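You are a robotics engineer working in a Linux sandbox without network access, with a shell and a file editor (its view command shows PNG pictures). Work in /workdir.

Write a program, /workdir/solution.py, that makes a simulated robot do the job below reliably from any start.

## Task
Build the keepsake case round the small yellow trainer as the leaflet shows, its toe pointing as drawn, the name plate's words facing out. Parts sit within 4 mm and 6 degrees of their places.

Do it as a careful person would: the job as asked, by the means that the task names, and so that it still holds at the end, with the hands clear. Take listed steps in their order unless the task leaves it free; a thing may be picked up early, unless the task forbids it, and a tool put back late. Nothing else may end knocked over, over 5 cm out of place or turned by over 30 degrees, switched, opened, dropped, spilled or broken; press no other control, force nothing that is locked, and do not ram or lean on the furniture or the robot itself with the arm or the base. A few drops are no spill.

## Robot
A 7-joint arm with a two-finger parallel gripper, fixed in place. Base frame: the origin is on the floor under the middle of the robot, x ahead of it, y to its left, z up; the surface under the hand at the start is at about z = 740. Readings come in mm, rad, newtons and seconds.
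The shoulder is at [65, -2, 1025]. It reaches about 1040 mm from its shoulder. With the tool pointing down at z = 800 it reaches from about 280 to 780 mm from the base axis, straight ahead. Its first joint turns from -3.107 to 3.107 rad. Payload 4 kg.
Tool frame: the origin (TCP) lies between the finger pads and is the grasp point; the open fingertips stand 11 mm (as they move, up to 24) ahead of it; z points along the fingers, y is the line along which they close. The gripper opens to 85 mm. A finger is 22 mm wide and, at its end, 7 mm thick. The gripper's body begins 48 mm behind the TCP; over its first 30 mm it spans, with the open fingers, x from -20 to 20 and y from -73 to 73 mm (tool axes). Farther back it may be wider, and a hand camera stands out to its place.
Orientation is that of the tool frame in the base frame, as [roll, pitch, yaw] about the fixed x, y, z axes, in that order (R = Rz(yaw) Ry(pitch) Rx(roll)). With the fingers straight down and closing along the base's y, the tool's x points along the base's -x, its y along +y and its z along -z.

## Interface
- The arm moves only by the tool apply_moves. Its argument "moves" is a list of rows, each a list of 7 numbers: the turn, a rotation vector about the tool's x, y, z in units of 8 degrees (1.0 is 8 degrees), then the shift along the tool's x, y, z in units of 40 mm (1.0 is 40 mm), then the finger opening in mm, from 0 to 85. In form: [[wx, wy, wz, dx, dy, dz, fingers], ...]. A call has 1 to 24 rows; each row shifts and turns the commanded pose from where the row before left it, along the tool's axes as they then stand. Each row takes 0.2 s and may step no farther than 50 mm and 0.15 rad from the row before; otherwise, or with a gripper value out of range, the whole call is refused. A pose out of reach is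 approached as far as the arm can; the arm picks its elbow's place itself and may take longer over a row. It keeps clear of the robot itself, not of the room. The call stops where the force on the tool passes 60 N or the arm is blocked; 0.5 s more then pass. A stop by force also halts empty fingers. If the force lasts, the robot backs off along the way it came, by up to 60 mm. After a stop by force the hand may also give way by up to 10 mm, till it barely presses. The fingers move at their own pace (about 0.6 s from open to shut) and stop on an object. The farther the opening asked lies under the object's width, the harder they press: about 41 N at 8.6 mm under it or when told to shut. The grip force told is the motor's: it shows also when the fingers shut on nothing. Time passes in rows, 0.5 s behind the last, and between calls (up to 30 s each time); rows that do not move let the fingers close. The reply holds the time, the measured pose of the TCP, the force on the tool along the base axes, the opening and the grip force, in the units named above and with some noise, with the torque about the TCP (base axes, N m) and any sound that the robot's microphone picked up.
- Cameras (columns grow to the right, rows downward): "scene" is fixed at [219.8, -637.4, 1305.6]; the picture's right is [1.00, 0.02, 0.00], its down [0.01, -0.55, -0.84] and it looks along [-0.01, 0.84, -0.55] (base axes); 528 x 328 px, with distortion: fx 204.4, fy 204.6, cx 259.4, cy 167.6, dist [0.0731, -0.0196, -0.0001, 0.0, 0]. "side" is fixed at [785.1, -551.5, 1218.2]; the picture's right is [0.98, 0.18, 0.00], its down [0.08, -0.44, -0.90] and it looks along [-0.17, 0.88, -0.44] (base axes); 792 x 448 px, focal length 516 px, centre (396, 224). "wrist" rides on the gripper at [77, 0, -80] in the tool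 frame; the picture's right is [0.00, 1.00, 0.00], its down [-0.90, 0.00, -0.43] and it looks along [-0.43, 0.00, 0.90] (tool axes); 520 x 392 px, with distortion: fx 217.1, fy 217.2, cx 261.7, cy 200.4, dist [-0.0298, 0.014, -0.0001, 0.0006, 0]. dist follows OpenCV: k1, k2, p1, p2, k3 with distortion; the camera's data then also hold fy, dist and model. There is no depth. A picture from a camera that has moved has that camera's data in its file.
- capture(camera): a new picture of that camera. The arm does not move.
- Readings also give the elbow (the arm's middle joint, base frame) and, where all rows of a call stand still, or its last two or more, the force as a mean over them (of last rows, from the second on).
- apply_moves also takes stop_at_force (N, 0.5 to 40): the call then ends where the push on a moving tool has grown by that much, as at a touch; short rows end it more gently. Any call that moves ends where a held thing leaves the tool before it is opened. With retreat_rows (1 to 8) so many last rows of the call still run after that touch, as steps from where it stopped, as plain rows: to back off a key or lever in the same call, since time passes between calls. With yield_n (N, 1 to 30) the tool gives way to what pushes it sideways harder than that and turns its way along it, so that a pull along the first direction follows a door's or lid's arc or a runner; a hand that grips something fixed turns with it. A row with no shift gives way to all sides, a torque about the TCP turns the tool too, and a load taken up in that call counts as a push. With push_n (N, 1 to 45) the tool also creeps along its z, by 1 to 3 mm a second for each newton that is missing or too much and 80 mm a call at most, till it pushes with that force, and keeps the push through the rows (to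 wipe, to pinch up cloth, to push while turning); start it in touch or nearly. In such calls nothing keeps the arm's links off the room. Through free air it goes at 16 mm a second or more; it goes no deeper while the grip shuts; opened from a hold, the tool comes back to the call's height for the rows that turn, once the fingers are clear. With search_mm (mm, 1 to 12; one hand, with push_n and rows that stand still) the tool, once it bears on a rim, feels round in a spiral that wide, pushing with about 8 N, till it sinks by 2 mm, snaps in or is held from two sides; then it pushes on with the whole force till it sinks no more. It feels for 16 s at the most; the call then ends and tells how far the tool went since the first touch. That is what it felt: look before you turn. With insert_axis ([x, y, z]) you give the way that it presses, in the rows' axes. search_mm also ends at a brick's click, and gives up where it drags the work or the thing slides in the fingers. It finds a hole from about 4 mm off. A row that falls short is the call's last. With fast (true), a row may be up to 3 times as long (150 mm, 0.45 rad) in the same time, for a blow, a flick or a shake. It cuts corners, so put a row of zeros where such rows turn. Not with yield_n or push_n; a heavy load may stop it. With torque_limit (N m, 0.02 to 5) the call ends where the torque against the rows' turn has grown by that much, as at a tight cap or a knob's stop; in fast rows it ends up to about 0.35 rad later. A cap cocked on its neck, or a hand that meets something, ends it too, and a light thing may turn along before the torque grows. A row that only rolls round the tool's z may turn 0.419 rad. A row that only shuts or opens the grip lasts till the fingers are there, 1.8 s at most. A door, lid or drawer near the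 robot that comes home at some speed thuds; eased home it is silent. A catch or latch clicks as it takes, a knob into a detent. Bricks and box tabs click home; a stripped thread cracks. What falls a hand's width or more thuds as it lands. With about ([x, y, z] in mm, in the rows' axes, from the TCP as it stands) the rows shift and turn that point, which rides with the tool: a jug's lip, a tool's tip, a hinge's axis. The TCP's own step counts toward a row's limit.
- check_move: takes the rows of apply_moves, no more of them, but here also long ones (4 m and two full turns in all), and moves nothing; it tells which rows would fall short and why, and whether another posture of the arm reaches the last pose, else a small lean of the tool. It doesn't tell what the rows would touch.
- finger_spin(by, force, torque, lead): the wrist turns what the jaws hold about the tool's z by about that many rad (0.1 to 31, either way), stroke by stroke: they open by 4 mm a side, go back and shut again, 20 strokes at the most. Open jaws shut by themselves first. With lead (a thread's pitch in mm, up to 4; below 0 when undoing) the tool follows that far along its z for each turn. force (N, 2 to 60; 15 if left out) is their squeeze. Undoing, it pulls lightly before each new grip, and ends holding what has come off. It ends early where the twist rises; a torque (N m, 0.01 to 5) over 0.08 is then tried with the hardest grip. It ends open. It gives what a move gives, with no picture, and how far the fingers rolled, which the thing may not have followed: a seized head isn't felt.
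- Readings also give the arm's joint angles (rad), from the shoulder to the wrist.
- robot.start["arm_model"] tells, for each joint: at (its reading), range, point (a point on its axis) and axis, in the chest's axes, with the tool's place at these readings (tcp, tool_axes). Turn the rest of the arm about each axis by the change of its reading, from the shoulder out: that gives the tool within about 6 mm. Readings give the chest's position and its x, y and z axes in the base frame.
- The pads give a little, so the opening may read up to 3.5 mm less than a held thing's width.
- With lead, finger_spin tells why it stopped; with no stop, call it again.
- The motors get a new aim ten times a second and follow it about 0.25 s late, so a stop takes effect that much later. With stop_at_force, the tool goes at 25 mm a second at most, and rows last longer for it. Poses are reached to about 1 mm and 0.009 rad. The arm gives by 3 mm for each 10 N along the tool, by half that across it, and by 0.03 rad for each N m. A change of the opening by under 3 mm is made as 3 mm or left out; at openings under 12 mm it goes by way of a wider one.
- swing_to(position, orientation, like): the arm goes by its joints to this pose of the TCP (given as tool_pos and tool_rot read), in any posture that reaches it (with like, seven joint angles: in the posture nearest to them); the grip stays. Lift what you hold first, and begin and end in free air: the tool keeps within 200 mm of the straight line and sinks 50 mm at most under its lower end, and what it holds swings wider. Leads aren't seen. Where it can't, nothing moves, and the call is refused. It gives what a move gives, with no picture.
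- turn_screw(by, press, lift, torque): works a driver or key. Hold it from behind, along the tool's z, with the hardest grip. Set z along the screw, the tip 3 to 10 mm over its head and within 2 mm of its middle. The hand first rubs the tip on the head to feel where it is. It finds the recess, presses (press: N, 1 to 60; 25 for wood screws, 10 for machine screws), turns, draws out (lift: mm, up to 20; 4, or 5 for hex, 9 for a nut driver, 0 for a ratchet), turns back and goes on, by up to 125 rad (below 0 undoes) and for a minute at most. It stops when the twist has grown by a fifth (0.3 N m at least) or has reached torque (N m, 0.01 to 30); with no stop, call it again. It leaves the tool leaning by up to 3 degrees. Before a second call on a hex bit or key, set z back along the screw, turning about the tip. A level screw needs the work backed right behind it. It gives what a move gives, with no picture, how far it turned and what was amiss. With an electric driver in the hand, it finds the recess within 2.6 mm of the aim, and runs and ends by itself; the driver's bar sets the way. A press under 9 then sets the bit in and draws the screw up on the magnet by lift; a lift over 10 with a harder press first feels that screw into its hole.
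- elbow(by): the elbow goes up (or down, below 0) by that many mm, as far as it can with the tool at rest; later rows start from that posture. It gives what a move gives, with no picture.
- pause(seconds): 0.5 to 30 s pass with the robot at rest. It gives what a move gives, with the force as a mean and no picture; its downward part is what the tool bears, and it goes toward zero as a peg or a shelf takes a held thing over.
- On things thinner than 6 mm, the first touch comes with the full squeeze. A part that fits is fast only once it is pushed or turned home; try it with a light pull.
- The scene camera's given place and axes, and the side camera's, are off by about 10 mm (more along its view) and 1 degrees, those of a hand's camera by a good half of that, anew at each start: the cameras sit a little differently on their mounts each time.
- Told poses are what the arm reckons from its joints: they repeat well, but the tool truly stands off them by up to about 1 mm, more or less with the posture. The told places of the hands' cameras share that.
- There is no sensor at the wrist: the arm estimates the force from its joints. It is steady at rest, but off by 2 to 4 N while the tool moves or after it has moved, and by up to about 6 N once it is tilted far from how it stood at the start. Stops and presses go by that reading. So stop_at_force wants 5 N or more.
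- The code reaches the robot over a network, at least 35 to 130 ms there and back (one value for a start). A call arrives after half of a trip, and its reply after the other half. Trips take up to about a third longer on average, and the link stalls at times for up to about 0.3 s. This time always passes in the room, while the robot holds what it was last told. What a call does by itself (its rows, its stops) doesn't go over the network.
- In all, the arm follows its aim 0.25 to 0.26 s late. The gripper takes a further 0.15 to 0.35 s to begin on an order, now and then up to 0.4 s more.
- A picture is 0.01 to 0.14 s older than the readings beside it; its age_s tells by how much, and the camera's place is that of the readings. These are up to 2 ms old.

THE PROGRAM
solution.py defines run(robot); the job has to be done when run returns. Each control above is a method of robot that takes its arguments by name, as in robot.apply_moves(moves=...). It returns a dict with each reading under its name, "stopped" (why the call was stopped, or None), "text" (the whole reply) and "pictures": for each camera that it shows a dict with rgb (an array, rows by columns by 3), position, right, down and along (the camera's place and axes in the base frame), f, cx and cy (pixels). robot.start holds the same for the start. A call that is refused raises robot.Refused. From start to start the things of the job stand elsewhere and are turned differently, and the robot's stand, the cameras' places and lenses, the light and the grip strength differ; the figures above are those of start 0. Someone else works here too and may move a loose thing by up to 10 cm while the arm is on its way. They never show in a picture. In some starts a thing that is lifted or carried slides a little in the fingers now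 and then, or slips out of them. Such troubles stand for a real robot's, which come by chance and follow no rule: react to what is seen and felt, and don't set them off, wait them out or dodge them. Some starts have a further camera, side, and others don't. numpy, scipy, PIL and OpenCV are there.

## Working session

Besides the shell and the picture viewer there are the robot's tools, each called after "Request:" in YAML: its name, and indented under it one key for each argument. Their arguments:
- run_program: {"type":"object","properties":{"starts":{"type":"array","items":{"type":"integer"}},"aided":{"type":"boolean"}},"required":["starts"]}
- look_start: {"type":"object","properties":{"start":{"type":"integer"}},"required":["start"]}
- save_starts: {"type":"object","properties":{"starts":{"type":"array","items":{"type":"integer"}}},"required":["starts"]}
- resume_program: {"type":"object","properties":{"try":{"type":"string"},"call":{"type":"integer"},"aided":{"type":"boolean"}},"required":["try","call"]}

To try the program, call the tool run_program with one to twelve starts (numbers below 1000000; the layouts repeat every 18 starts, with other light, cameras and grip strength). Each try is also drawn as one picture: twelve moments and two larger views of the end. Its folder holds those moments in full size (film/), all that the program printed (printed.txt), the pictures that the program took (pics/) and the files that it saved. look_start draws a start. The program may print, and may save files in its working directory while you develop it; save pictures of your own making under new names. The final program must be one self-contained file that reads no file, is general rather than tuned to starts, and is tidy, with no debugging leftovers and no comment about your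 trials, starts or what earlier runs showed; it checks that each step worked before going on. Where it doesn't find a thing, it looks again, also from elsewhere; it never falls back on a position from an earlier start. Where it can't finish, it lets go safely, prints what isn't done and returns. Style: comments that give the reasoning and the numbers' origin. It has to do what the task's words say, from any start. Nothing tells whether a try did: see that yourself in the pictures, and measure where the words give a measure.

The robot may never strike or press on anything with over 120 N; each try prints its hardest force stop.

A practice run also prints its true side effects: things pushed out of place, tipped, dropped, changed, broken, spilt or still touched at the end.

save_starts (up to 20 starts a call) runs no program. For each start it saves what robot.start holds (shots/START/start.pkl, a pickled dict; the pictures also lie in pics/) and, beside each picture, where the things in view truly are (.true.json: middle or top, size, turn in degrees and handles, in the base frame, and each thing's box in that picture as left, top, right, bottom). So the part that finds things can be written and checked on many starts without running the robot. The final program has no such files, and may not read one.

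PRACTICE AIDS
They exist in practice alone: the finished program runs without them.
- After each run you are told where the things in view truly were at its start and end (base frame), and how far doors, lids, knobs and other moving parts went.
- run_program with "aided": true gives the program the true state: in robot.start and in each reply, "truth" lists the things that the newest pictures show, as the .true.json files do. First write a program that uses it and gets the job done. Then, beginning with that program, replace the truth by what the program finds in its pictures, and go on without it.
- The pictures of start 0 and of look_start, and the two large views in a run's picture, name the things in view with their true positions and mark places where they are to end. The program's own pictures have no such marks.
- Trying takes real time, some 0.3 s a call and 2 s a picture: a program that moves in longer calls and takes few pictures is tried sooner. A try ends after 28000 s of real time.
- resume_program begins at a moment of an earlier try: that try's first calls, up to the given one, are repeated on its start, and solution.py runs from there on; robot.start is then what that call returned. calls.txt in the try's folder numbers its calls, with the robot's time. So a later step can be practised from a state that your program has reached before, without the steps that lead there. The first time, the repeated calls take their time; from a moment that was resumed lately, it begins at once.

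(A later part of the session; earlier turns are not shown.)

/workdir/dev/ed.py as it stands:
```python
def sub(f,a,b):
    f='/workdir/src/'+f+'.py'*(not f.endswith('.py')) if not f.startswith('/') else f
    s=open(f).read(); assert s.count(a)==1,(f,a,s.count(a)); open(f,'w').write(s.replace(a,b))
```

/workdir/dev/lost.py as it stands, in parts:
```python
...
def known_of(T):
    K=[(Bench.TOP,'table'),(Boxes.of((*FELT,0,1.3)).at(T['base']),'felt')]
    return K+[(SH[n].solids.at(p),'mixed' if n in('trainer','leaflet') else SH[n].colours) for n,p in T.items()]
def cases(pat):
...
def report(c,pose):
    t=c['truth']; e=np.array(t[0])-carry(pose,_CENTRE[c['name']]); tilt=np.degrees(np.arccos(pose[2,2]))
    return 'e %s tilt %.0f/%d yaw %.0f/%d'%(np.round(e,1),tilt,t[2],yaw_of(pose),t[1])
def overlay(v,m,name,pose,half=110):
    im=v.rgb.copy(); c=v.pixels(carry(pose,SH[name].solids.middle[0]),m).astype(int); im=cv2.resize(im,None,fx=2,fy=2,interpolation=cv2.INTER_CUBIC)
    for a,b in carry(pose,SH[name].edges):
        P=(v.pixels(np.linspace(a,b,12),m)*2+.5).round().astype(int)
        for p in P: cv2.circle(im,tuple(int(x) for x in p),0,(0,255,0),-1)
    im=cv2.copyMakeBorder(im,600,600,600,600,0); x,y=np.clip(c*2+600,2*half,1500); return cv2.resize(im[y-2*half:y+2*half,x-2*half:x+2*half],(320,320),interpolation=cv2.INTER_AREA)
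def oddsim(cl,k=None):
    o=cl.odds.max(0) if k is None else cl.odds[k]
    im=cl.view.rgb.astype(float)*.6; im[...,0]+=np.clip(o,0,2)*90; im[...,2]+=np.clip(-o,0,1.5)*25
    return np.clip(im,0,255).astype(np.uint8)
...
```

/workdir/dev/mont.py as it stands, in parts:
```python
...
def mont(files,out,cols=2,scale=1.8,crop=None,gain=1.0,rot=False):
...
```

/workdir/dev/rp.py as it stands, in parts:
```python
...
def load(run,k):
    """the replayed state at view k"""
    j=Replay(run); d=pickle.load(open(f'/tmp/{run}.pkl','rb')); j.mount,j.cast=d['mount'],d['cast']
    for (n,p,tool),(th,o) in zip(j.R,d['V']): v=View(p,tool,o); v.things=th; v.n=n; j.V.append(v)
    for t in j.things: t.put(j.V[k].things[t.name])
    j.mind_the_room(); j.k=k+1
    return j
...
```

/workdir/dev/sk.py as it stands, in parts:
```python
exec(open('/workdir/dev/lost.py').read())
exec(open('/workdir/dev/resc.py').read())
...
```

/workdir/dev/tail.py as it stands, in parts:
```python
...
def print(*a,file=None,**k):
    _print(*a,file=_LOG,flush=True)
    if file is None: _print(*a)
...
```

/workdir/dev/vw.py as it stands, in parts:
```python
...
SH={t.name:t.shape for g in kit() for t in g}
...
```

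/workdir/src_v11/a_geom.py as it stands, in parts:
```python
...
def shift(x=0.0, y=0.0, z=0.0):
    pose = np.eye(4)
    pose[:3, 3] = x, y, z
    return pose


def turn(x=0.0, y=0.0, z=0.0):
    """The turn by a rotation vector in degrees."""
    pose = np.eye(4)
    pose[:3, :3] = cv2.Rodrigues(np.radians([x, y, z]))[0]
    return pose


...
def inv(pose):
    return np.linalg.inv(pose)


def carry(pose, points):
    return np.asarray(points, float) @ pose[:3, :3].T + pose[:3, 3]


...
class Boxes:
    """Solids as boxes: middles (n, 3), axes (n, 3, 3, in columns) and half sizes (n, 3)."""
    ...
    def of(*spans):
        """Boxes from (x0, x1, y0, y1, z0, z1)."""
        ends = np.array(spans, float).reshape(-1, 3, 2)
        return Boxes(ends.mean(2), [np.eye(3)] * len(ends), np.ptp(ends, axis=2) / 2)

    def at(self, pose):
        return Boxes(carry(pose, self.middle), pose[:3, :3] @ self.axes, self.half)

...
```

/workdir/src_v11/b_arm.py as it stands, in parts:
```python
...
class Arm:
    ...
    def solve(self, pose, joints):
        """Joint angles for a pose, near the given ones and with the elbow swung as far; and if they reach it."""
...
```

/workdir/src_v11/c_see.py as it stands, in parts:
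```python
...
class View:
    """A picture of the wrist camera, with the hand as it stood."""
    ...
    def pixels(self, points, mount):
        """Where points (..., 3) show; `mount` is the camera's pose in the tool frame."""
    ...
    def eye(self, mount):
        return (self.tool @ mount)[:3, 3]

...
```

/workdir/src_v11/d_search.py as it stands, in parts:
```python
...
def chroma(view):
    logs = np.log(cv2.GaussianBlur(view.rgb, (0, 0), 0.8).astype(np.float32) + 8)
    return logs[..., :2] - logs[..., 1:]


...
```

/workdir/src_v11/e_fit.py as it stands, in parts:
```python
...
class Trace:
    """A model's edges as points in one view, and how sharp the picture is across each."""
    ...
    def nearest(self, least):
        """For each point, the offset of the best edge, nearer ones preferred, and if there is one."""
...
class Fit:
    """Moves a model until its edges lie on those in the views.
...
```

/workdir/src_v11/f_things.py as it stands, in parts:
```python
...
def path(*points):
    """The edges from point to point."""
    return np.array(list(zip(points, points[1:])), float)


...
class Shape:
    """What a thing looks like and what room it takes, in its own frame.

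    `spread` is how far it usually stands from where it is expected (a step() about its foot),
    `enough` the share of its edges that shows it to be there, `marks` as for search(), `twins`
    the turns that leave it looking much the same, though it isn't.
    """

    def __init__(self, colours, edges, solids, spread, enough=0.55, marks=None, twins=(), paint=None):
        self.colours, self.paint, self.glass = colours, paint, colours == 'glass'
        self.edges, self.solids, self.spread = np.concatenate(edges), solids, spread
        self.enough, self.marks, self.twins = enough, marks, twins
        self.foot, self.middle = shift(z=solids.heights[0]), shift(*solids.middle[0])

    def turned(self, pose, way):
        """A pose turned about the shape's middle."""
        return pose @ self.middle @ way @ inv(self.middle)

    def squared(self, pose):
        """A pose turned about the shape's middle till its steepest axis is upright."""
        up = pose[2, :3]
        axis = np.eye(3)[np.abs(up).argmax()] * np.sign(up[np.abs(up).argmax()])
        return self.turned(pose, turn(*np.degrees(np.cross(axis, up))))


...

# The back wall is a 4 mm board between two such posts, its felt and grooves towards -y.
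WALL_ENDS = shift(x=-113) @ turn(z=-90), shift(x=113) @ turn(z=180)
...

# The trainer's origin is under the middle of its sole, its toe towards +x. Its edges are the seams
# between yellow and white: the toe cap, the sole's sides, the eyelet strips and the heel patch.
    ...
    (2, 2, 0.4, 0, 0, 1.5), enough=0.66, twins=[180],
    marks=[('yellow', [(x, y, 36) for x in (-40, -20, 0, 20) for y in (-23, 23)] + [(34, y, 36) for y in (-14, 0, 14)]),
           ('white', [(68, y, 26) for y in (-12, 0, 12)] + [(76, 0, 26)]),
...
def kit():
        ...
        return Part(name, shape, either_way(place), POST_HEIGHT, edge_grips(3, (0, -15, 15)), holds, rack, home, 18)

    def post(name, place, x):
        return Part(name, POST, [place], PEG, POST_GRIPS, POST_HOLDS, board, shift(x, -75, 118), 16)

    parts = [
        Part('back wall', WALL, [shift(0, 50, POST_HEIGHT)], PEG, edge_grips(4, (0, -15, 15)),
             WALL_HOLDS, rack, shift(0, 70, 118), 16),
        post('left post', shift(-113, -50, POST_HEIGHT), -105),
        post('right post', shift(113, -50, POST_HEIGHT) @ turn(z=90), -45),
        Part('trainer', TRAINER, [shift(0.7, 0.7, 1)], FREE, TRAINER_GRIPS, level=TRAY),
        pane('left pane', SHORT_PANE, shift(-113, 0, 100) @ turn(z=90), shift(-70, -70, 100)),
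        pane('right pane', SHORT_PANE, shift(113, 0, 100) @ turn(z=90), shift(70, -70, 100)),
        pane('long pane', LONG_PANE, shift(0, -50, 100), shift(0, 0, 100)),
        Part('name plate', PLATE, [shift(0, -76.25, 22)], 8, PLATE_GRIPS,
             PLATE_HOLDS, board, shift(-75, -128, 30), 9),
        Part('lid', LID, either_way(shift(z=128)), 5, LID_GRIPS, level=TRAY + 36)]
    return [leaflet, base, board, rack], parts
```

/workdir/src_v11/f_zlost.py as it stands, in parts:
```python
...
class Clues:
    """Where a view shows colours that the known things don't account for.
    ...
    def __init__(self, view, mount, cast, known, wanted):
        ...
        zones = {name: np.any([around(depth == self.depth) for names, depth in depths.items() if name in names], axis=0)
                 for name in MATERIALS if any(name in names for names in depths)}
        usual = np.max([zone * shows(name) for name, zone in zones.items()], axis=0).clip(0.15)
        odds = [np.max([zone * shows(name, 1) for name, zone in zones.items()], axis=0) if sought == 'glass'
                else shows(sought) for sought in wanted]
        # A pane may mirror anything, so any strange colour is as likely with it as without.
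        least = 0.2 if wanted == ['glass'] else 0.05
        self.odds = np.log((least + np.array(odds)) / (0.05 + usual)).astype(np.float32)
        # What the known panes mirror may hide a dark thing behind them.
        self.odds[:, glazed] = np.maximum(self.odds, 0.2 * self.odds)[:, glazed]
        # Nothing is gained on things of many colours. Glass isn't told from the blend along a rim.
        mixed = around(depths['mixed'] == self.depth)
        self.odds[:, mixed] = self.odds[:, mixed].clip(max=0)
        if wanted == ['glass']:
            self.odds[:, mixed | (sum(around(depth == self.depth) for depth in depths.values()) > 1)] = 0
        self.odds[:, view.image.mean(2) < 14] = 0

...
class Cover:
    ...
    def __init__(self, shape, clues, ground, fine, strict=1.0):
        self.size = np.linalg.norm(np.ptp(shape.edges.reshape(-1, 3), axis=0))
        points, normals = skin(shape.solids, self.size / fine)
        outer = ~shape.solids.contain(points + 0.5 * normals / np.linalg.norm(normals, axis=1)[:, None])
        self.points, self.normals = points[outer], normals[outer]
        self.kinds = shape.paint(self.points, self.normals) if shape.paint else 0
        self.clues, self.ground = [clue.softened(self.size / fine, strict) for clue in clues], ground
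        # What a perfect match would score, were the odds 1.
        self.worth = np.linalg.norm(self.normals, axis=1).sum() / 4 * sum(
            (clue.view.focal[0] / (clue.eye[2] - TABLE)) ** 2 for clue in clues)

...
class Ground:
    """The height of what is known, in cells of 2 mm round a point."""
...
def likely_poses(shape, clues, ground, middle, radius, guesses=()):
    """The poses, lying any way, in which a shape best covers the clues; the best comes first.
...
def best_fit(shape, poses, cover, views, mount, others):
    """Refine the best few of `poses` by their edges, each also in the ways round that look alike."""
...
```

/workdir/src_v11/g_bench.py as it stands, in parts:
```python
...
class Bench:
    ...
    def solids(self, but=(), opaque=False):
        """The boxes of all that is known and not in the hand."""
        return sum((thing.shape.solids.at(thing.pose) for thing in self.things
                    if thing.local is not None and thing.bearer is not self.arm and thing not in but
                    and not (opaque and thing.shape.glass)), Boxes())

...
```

View /tmp/m.png

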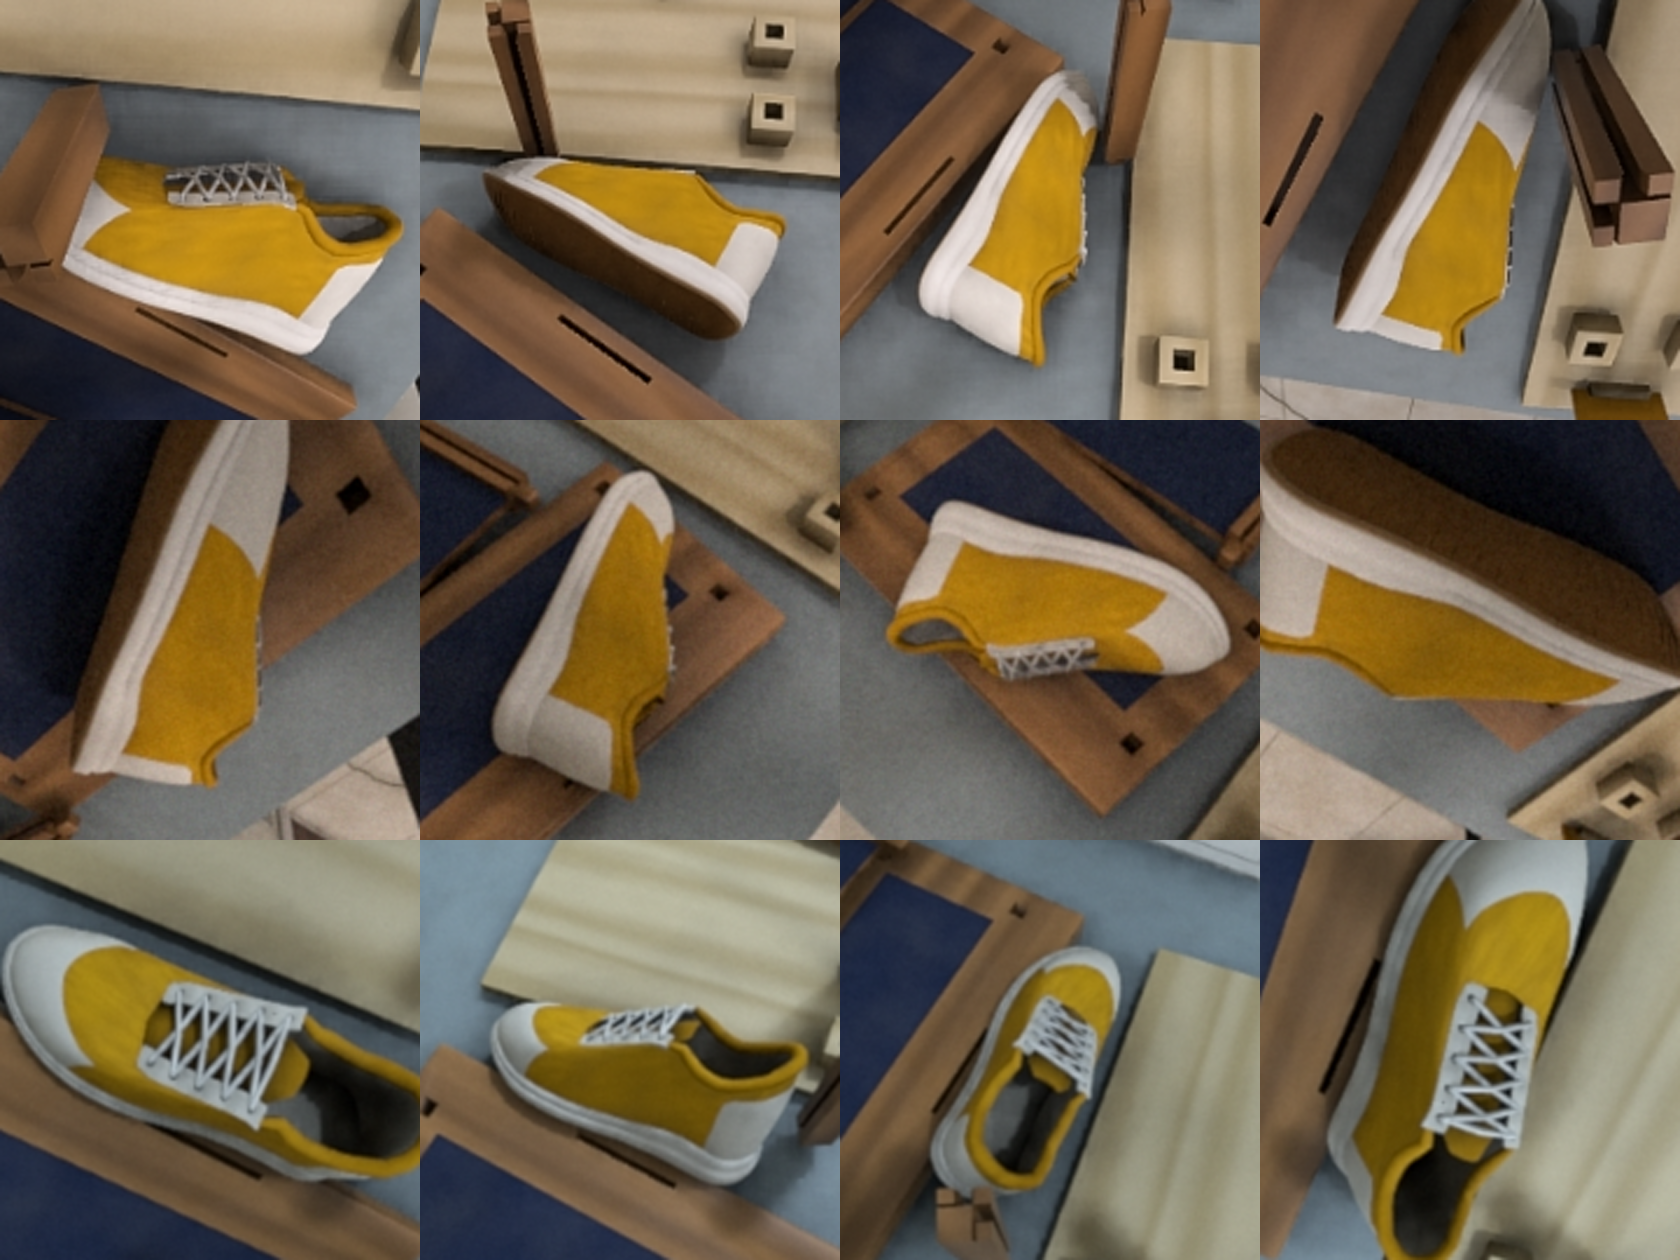

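```bash
cd /workdir && cp -r src src_v12 && cat dev/ed.py && python3 - <<'E'
exec(open('/workdir/dev/ed.py').read())
s=open('/workdir/src/f_things.py').read()
a=s.index("# The trainer's origin is under"); b=s.index("    marks=[('yellow', [(x, y, 36)")
new='''def mirrored(*points):
    """The edges along points, and along their mirror images in y."""
    return np.concatenate([path(*points), path(*points) * (1, -1, 1)])


def trainer_paint(points, normals):
    """Yellow cloth (0), but white (1) on the sole's rim, the toe, the heel and the laces, and brown (2) below."""
    x, z, top = points[:, 0], points[:, 2], normals[:, 2] > 1e-6
    cloth = np.where(top, (24 < x) & (x < 54), (-56 < x) & (x < 44) & (z > 16 - x / 12))
    return np.where(z < 1, 2, 1 - cloth)


# The trainer's origin is under the middle of its sole, its toe towards +x. Its edges are the seams
# of the toe cap, the sole, the eyelet strips and the heel patch, and both sides of its round collar.
TRAINER = Shape(
    'yellow white oak',
    [path((48, 23, 13), (44, 22, 25), (41, 19, 33.5), (50.5, 11, 34), (56.8, 1, 34.5), (57.2, -9, 34.5),
          (50.5, -18, 34), (41, -24, 33.5), (44, -27, 25), (48, -27, 13)),
     path((-54, 22, 20), (-30, 21, 19), (-10, 22, 16), (10, 25, 14), (28, 27, 13), (45, 23, 12)),
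     path((-54, -22, 20), (-30, -19, 19), (-5, -21, 15.5), (15, -26, 14), (32, -29, 13), (46, -27.5, 12)),
     mirrored((-22, 13, 65), (-21, 20.5, 64), (0, 19.5, 53), (16, 18.5, 44.5), (22, 16, 41), (23, 8, 41)),
     mirrored((-56.5, 22, 22), (-56.5, 22, 47)),
     mirrored((-28, 14, 64.5), (-45, 16, 56), (-58.5, 15.5, 59.5), (-68, 13, 67), (-73.4, 7.4, 73), (-75.4, 0, 73)),
     mirrored((-26, 18.6, 65.5), (-46, 21.8, 56.5), (-62, 21.6, 60.5), (-71.5, 18.6, 68), (-79.3, 10.7, 72),
              (-82, 0, 72.5))],
    Boxes.of((-76, 56, -19, 19, 0, 31), (-76, -20, -19, 19, 31, 55), (-83, -76, -11, 11, 0, 72),
             (8, 60, -25, 21, 0, 24), (60, 80, -18, 10, 2, 21))
    + Boxes.of((-26, 26, -17, 17, -18, 0)).at(shift(0, 0, 52) @ turn(y=27)),
    (2, 2, 0.4, 0, 0, 1.5), enough=0.62, twins=[180], paint=trainer_paint,
'''
open('/workdir/src/f_things.py','w').write(s[:a].rstrip('\n')+'\n\n\n'+new+s[b:])
E
cat > /tmp/a8.py <<'E'
exec(open('/workdir/dev/lost.py').read())
ims=[]; out=[]
for r,cs in cases('018_*'):
    for c in cs:
        if c['name']!='trainer': continue
        T=dict(c['near'][0].d['things']); T.pop('trainer'); m=c['near'][0].d['mount']
        for n in list(T):
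            if n in ('back wall','left post','right post'): T.pop(n)
        sol=sum((SH[n].solids.at(p) for n,p in T.items()),Boxes()); oth=sum((SH[n].solids.at(p) for n,p in T.items() if not SH[n].glass),Boxes())
        t0=time.time(); pt=np.r_[c['drop'][:2],760]; g=Ground(sol,pt)
        cl=[Clues(v,m,c['cast'],known_of(T),TRAINER.colours.split()) for v in c['far']]
        P,cov=likely_poses(TRAINER,cl,g,pt,280); print(r,'far',report(c,P[0]),cov(P[:3]))
        cl+=[Clues(v,m,c['cast'],known_of(T),TRAINER.colours.split()) for v in c['near']]
        P,cov=likely_poses(TRAINER,cl,g,(P[0]@TRAINER.middle)[:3,3],60,P[:3]); print(' near',report(c,P[0]),cov(P[:3]))
        f=best_fit(TRAINER,P,cov,c['far']+c['near'],m,oth); print(' fit',report(c,f.pose),'sup %.2f col %.2f'%(f.support,f.colours),len(f.hits),'%.0fs'%(time.time()-t0))
        ims+=[overlay(v,m,'trainer',f.pose,90)[...,::-1] for v in c['near']]
        out+=[(dict(rgb=v.rgb,f=v.focal[0],fy=v.focal[1],cx=v.centre[0],cy=v.centre[1],dist=v.dist),v.tool,v.opening,m,f.pose,(oth.middle,oth.axes,oth.half)) for v in c['far']+c['near']]
mont(ims,'/tmp/m.png',cols=4,scale=1.3); pickle.dump(out,open('/tmp/lying.pkl','wb'))
E
python3 /tmp/a8.py
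```

```text
def sub(f,a,b):
    f='/workdir/src/'+f+'.py'*(not f.endswith('.py')) if not f.startswith('/') else f
    s=open(f).read(); assert s.count(a)==1,(f,a,s.count(a)); open(f,'w').write(s.replace(a,b))Traceback (most recent call last):
  File "/tmp/a8.py", line 6, in <module>
    T=dict(c['near'][0].d['things']); T.pop('trainer'); m=c['near'][0].d['mount']
                                      ~~~~~^^^^^^^^^^^
KeyError: 'trainer'
```

View /tmp/m.png

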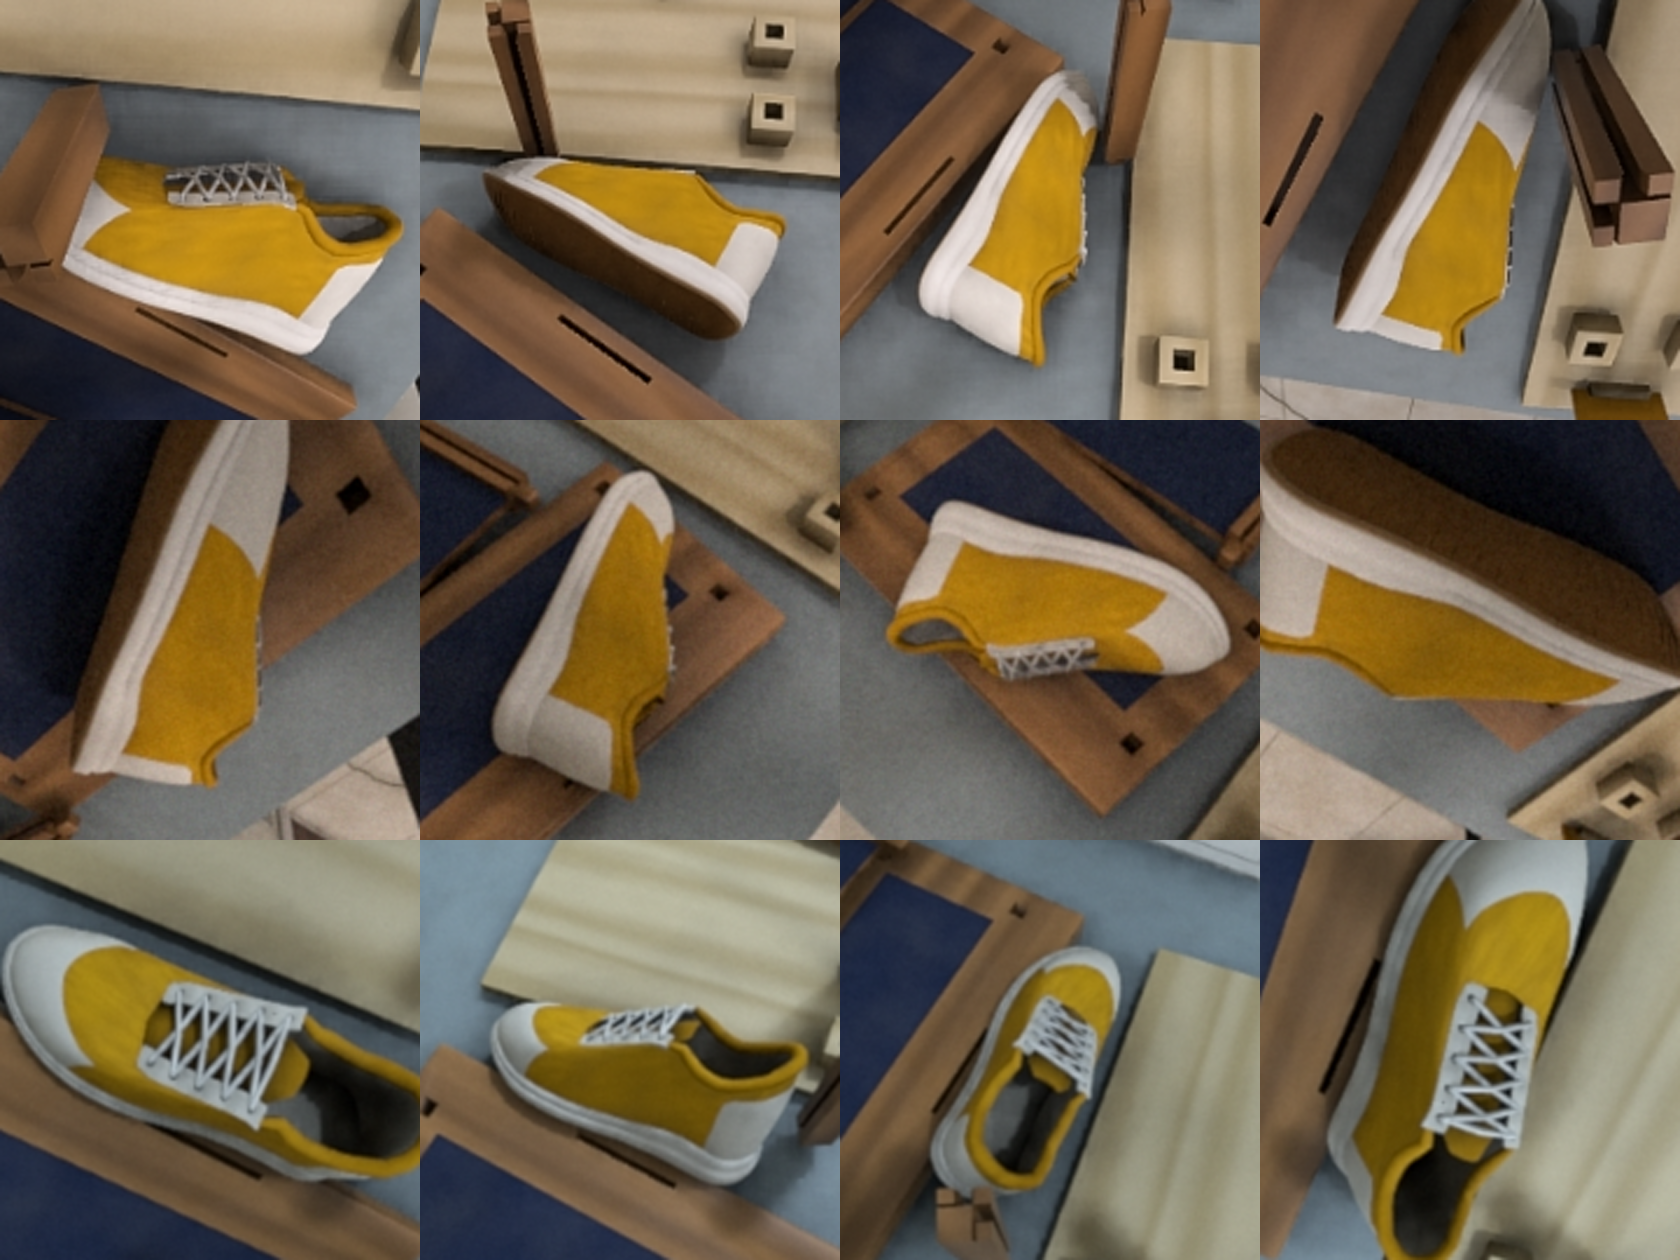

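```bash
cd /workdir && sed -i "s/T.pop('trainer');/T.pop('trainer',0);/" /tmp/a8.py && python3 /tmp/a8.py
```

```text
018_start1 far e [153.5 122.2 -22.1] tilt 12/96 yaw -45/28 [0.6 0.6 0.6]
 near e [110.9 151.3  -8.5] tilt 55/96 yaw -30/28 [0.34 0.34 0.34]
 fit e [185.9 104.6 -16.7] tilt 14/96 yaw 155/28 sup 0.24 col 0.32 1301 33s
018_start13 far e [ 56.6 166.4   1.3] tilt 17/97 yaw -49/-29 [0.55 0.55 0.55]
 near e [ 44.5 179.6   2.8] tilt 18/97 yaw -48/-29 [0.44 0.44 0.44]
 fit e [ 43.3 177.7   4.9] tilt 17/97 yaw -44/-29 sup 0.24 col 0.44 1538 35s
018_start22 far e [165.1 185.1 -45. ] tilt 65/27 yaw 123/46 [0.82 0.82 0.82]
 near e [119.3 217.5   4.9] tilt 46/27 yaw -38/46 [0.36 0.36 0.36]
 fit e [110.9 226.6   3.9] tilt 53/27 yaw -36/46 sup 0.13 col 0.34 1348 34s
```

```bash
cd /workdir && python3 - <<'E'
exec(open('/workdir/dev/ed.py').read())
sub('f_zlost',"""        # What the known panes mirror may hide""","""        if 'white' in wanted:   # as are the floor and the walls, of which nothing is known
            self.odds[wanted.index('white')].clip(max=0.3, out=self.odds[wanted.index('white')])
        # What the known panes mirror may hide""")
E
python3 /tmp/a8.py
```

```text
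018_start1 far e [ 1.8 -5.3 -4.3] tilt 102/96 yaw 29/28 [0.13 0.13 0.13]
 near e [ 2.4 -1.9 -0.7] tilt 103/96 yaw 27/28 [0.18 0.18 0.18]
 fit e [ 0.1 -2.1 -2. ] tilt 95/96 yaw 28/28 sup 0.67 col 0.14 1102 36s
018_start13 far e [-1.4 -0.1 -1.5] tilt 101/97 yaw -30/-29 [0.05 0.04 0.04]
 near e [-2.  -1.1 -1.9] tilt 103/97 yaw -29/-29 [0.13 0.13 0.13]
 fit e [-2.2  0.4 -1.7] tilt 95/97 yaw -29/-29 sup 0.69 col 0.08 1088 37s
018_start22 far e [263.2 170.3  -1.7] tilt 37/27 yaw -177/46 [0.04 0.02 0.02]
 near e [255.2 171.1   3.1] tilt 31/27 yaw 177/46 [0. 0. 0.]
 fit e [253.4 174.3   3.8] tilt 31/27 yaw 179/46 sup 0.10 col -0.00 954 37s
```

View /tmp/m.png

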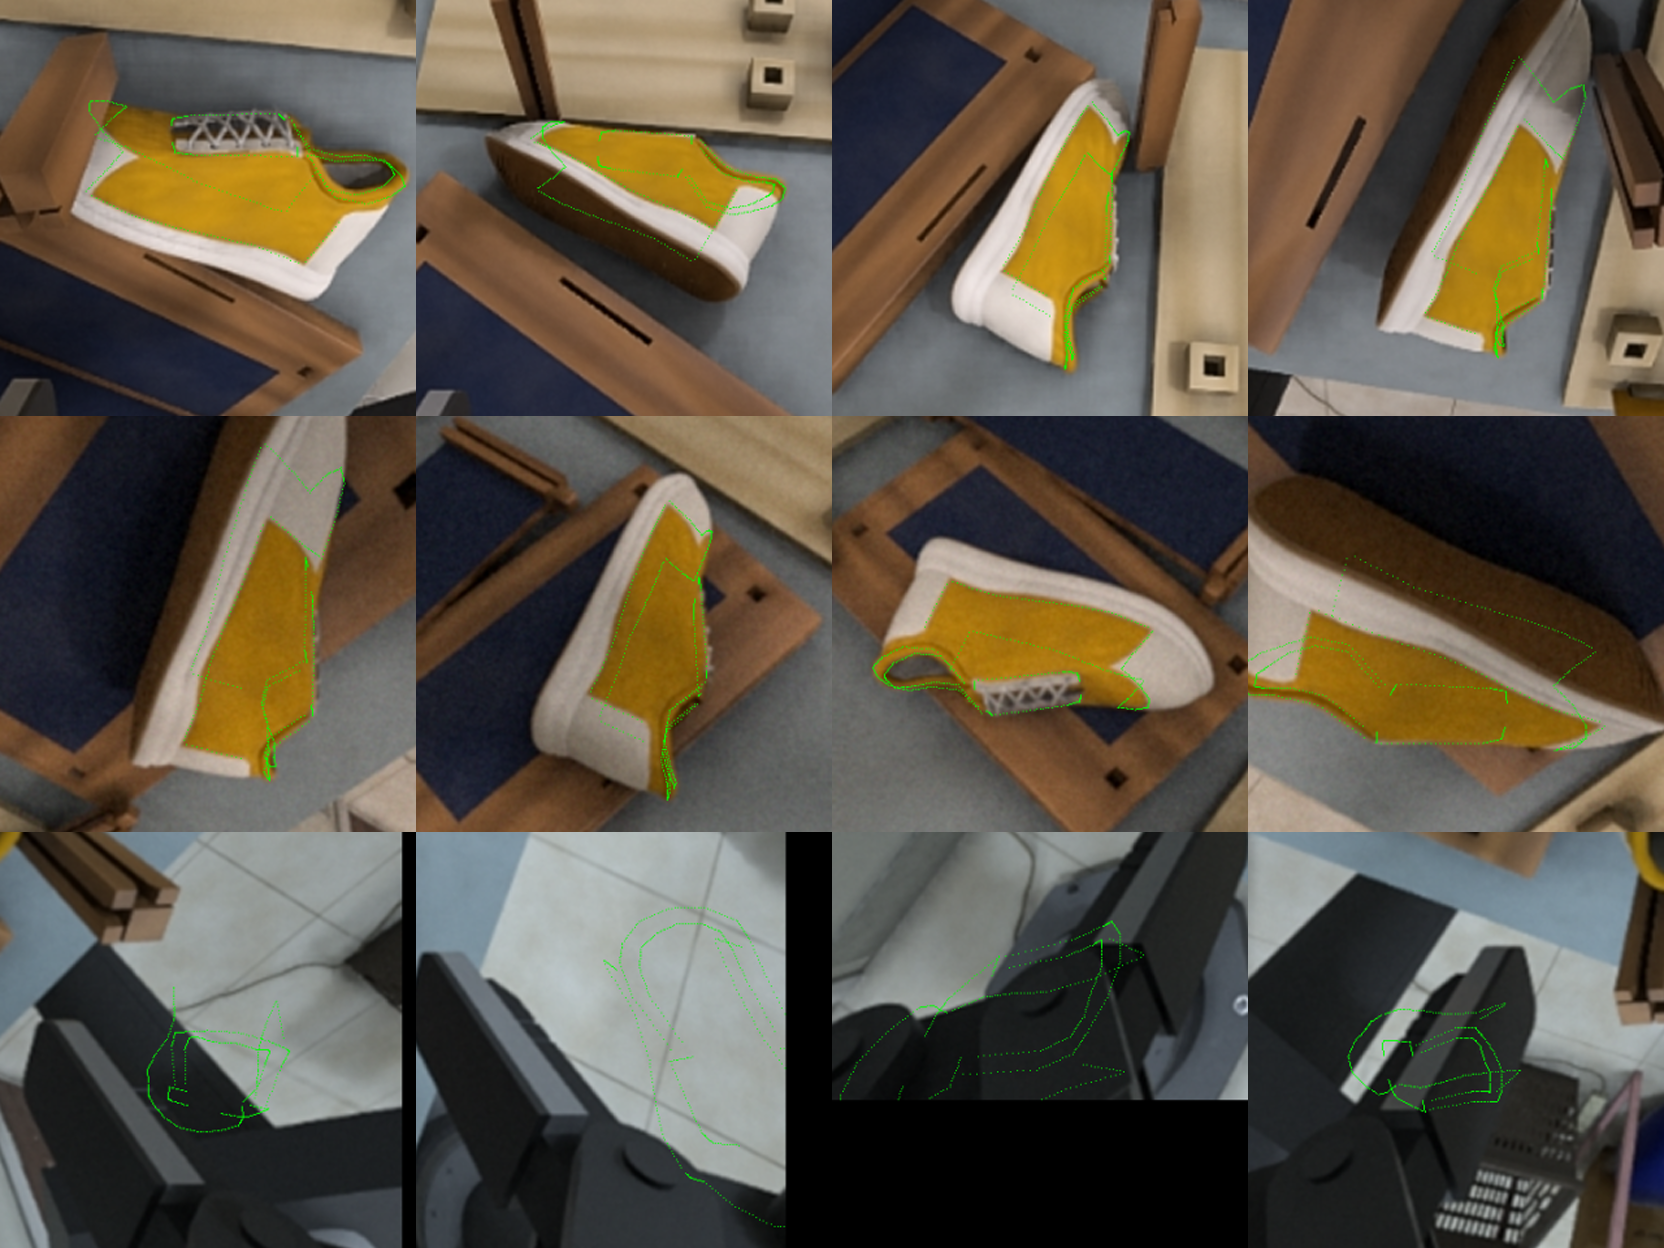

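```bash
cd /workdir && cat > /tmp/a9.py <<'E'
exec(open('/workdir/dev/lost.py').read())
ims=[]
for r,cs in cases('018_start[12]*'):
    for c in cs:
        if c['name']!='trainer' or r=='018_start1': continue
        T=dict(c['near'][0].d['things']); T.pop('trainer',0); m=c['near'][0].d['mount']; print(list(T))
        for v in c['near'][:1]+c['far'][:1]:
            cl=Clues(v,m,c['cast'],known_of(T),TRAINER.colours.split())
            ims+=[oddsim(cl,k)[...,::-1] for k in range(3)]
            ch=chroma(v)-c['cast']; y=ch[...,1]>1.0; print(np.percentile(ch[y],[10,50,90],axis=0).T, np.percentile(cl.odds[0][y],[10,50,90]))
mont(ims,'/tmp/m.png',cols=3,scale=1)
E
python3 /tmp/a9.py
```

```text
['base', 'rack', 'board', 'leaflet', 'right post', 'left pane', 'right pane', 'long pane', 'name plate', 'lid']
[[0.35 0.37 0.43]
 [1.25 1.65 1.83]] [0.   1.39 1.49]
[[0.35 0.37 0.42]
 [1.16 1.61 1.82]] [0.   1.4  1.52]
['base', 'rack', 'board', 'leaflet', 'right post', 'left pane', 'right pane', 'long pane', 'name plate', 'lid']
[[0.34 0.38 0.43]
 [1.16 1.41 1.64]] [0.   1.33 1.54]
[[0.34 0.37 0.4 ]
 [1.09 1.49 1.76]] [1.09 1.35 1.55]
```

View /tmp/m.png

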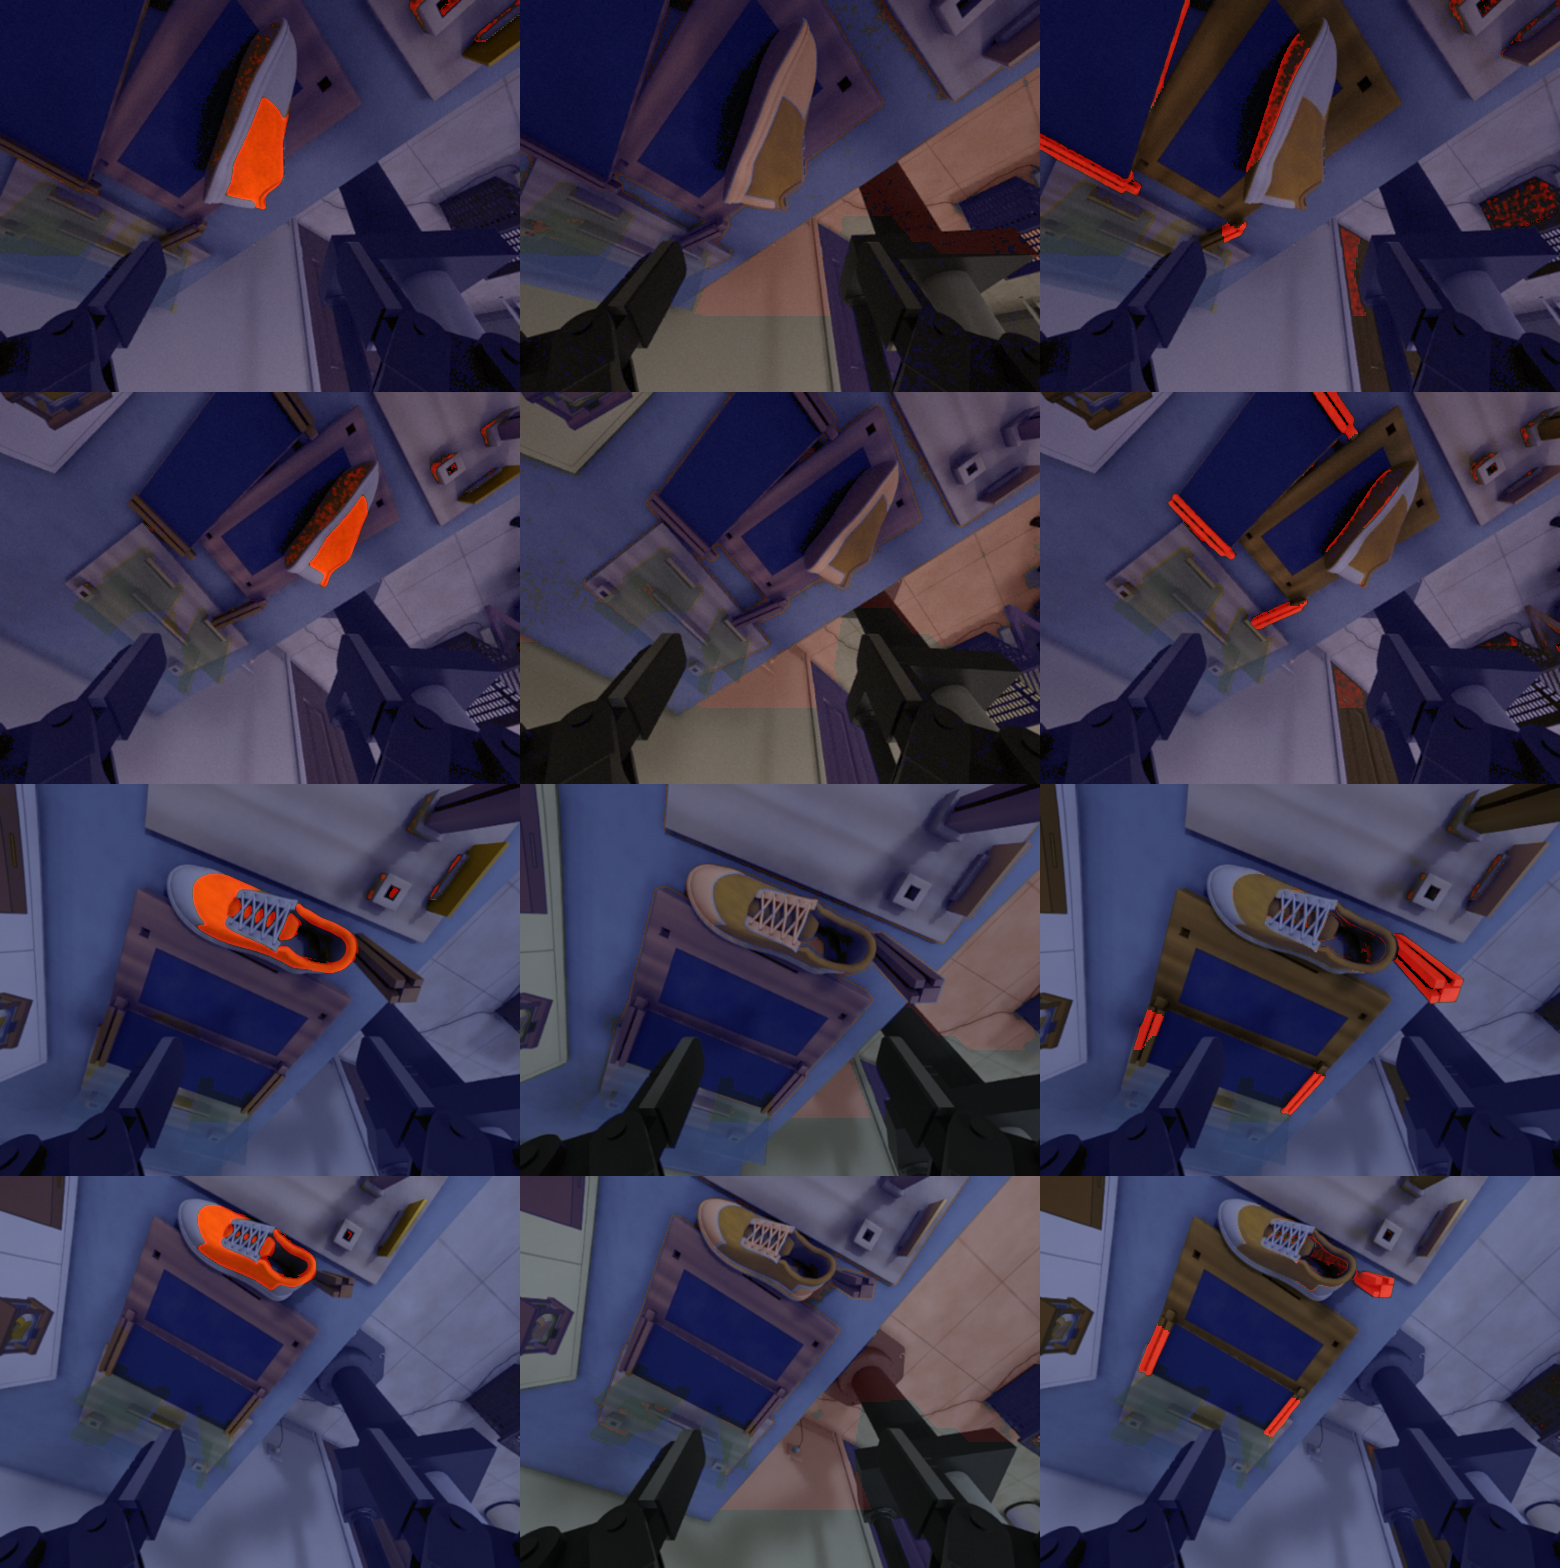

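```bash
cd /workdir && python3 - <<'E'
exec(open('/workdir/dev/ed.py').read())
sub('f_zlost',"""        if 'white' in wanted:   # as are the floor and the walls, of which nothing is known
            self.odds[wanted.index('white')].clip(max=0.3, out=self.odds[wanted.index('white')])
""","")
sub('f_zlost',"""        self.kinds = shape.paint(self.points, self.normals) if shape.paint else 0
""","""        self.kinds = shape.paint(self.points, self.normals) if shape.paint else np.zeros(outer.sum(), int)
        self.normals[self.kinds < 0] = 0
""")
sub('f_things','''    """Yellow cloth (0), but white (1) on the sole's rim, the toe, the heel and the laces, and brown (2) below."""
    x, z, top = points[:, 0], points[:, 2], normals[:, 2] > 1e-6
    cloth = np.where(top, (24 < x) & (x < 54), (-56 < x) & (x < 44) & (z > 16 - x / 12))
    return np.where(z < 1, 2, 1 - cloth)
''','''    """Only the cloth on the sides and the forefoot counts: the rest is white, like the room's floor."""
    x, z, top = points[:, 0], points[:, 2], normals[:, 2] > 1e-6
    return np.where(top, (24 < x) & (x < 54), (-56 < x) & (x < 44) & (z > 16 - x / 12)) - 1
''')
sub('f_things',"'yellow white oak',","'yellow',")
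sub('f_things','''    the turns that leave it looking much the same, though it isn't.
''','''    the turns that leave it looking much the same, though it isn't. `paint` tells for points of its
    skin which of the `colours` they have, or -1 for none.
''')
E
python3 /tmp/a8.py
```

```text
018_start1 far e [-0.6  5.  -6.3] tilt 83/96 yaw 29/28 [1.75 1.75 1.75]
 near e [ 0.8  4.2 -4.9] tilt 87/96 yaw 28/28 [1.91 1.91 1.91]
 fit e [ 0.  -1.9 -1.9] tilt 94/96 yaw 28/28 sup 0.68 col 1.82 1104 36s
018_start13 far e [ 2.5  2.6 -6.6] tilt 87/97 yaw -28/-29 [2.02 2.02 2.02]
 near e [ 2.2  1.  -4.4] tilt 91/97 yaw -28/-29 [2.14 2.14 2.13]
 fit e [-2.4  0.4 -2. ] tilt 95/97 yaw -29/-29 sup 0.70 col 2.04 1096 35s
018_start22 far e [ 5.   2.1 -3.5] tilt 40/27 yaw 47/46 [1.52 1.51 1.5 ]
 near e [ 5.5  2.5 -5.1] tilt 38/27 yaw 46/46 [1.5  1.49 1.49]
 fit e [ 0.7 -0.8 -0.3] tilt 27/27 yaw 47/46 sup 0.80 col 1.33 1505 30s
```

```bash
cd /workdir && cat > /tmp/a10.py <<'E'
exec(open('/workdir/dev/vw.py').read())
def note(*a): pass
S=pickle.load(open('/tmp/shoe2.pkl','rb')); rng=np.random.default_rng(2)
dirs=np.array([carry(inv(s['pose']),(s['tool']@s['mount'])[:3,3])-(0,0,36) for s in S]); dirs/=np.linalg.norm(dirs,axis=1)[:,None]
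w=1/((dirs@dirs.T>np.cos(np.radians(8))).sum(1)); VV=[]
for i in rng.choice(len(S),130,replace=False,p=w/w.sum()):
    s=S[i]; v=View(s['pic'],s['tool'],s['gap']); m=s['mount']; oth=Boxes(*s['oth'])
    f=Fit(TRAINER.edges,TRAINER.solids,s['pose'],oth,[v],m,s['pose'],(.5,.5,.1,0,0,.3))
    if f.support>.6: VV.append((v,m,f.pose,oth))
VV+=[(View(p,t,o),m,q,Boxes(*b)) for p,t,o,m,q,b in pickle.load(open('/tmp/lying.pkl','rb'))]
curves=dict(toe=[(46,23,12),(44,22,25),(41,19,33.5),(50.5,11,34),(56.8,1,34.5),(57.2,-9,34.5),(50.5,-18,34),(41,-24,33.5),(44,-27,25),(47,-27,12)],
 left=[(-56.5,22,47),(-56.5,22,20),(-30,21,19),(-10,22,16),(10,25,14),(28,27,13),(45,23,12)],
 right=[(-56.5,-22,47),(-56.5,-22,20),(-30,-19,19),(-5,-21,15.5),(15,-26,14),(32,-29,13),(46,-27.5,12)])
sol=TRAINER.solids
for name,c in curves.items():
    c=np.array(c,float)
    for it in range(6):
        E=path(*c); A=[];b=[]; hit=np.zeros((2,len(E)))
        for v,m,p,oth in VV:
            tr=Trace(v,m,carry(p,E),sol.at(p)+oth,2.5)
            if not len(tr.points): continue
            off,there=tr.nearest(20); loc=carry(inv(p),tr.points); sh=np.linalg.norm(loc-E[tr.which,0],axis=1)/np.linalg.norm(E[tr.which,1]-E[tr.which,0],axis=1)
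            J=np.stack([((v.pixels(carry(p,loc+.01*u),m)-tr.pixels)*tr.across).sum(1)/.01 for u in np.eye(3)],1)
            np.add.at(hit[0],tr.which,there&(abs(off)<.8)); np.add.at(hit[1],tr.which,1)
            for j,w,s_,o,t in zip(J,tr.which,sh,off,there):
                if not t: continue
                row=np.zeros((len(c),3)); row[w]=(1-s_)*j; row[w+1]=s_*j; A.append(row.ravel()); b.append(o)
        A=np.array(A);b=np.array(b); x=np.zeros(A.shape[1])
        for _ in range(5):
            w=1/(1+((b-A@x)/.7)**2); x=np.linalg.solve(A.T@(A*w[:,None])+8*np.eye(len(x)),A.T@(w*b))
        c+=x.reshape(-1,3)
        if it in(0,5): print(name,(hit[0]/hit[1]).round(2),'%.2f'%(hit[0].sum()/hit[1].sum()))
    print(c.round(1).tolist())
E
python3 /tmp/a10.py
```

```text
toe [0.51 0.22 0.91 0.94 0.95 0.93 0.93 0.38 0.54] 0.72
toe [0.62 0.7  0.84 0.94 0.96 0.92 0.91 0.72 0.65] 0.81
[[47.5, 23.4, 12.4], [42.8, 22.5, 25.1], [37.3, 21.3, 34.0], [50.5, 11.4, 33.9], [56.9, 0.3, 34.4], [57.3, -8.3, 34.6], [50.9, -18.1, 33.9], [37.5, -24.6, 33.7], [43.5, -26.7, 24.9], [48.6, -28.1, 12.5]]
left [0.62 0.81 0.41 0.42 0.64 0.61] 0.59
left [0.74 0.79 0.74 0.77 0.74 0.75] 0.76
[[-55.6, 22.4, 47.0], [-56.1, 22.5, 20.8], [-31.1, 20.8, 18.5], [-10.9, 22.2, 13.9], [10.1, 26.0, 13.7], [28.0, 26.8, 12.9], [45.3, 24.4, 12.2]]
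right [0.74 0.86 0.72 0.83 0.85 0.71] 0.78
right [0.8  0.86 0.81 0.87 0.88 0.8 ] 0.84
[[-55.7, -22.0, 47.0], [-56.2, -22.2, 20.3], [-29.4, -19.0, 18.0], [-6.2, -20.1, 13.7], [14.9, -26.4, 13.5], [32.3, -28.6, 13.2], [46.1, -29.1, 12.8]]
```

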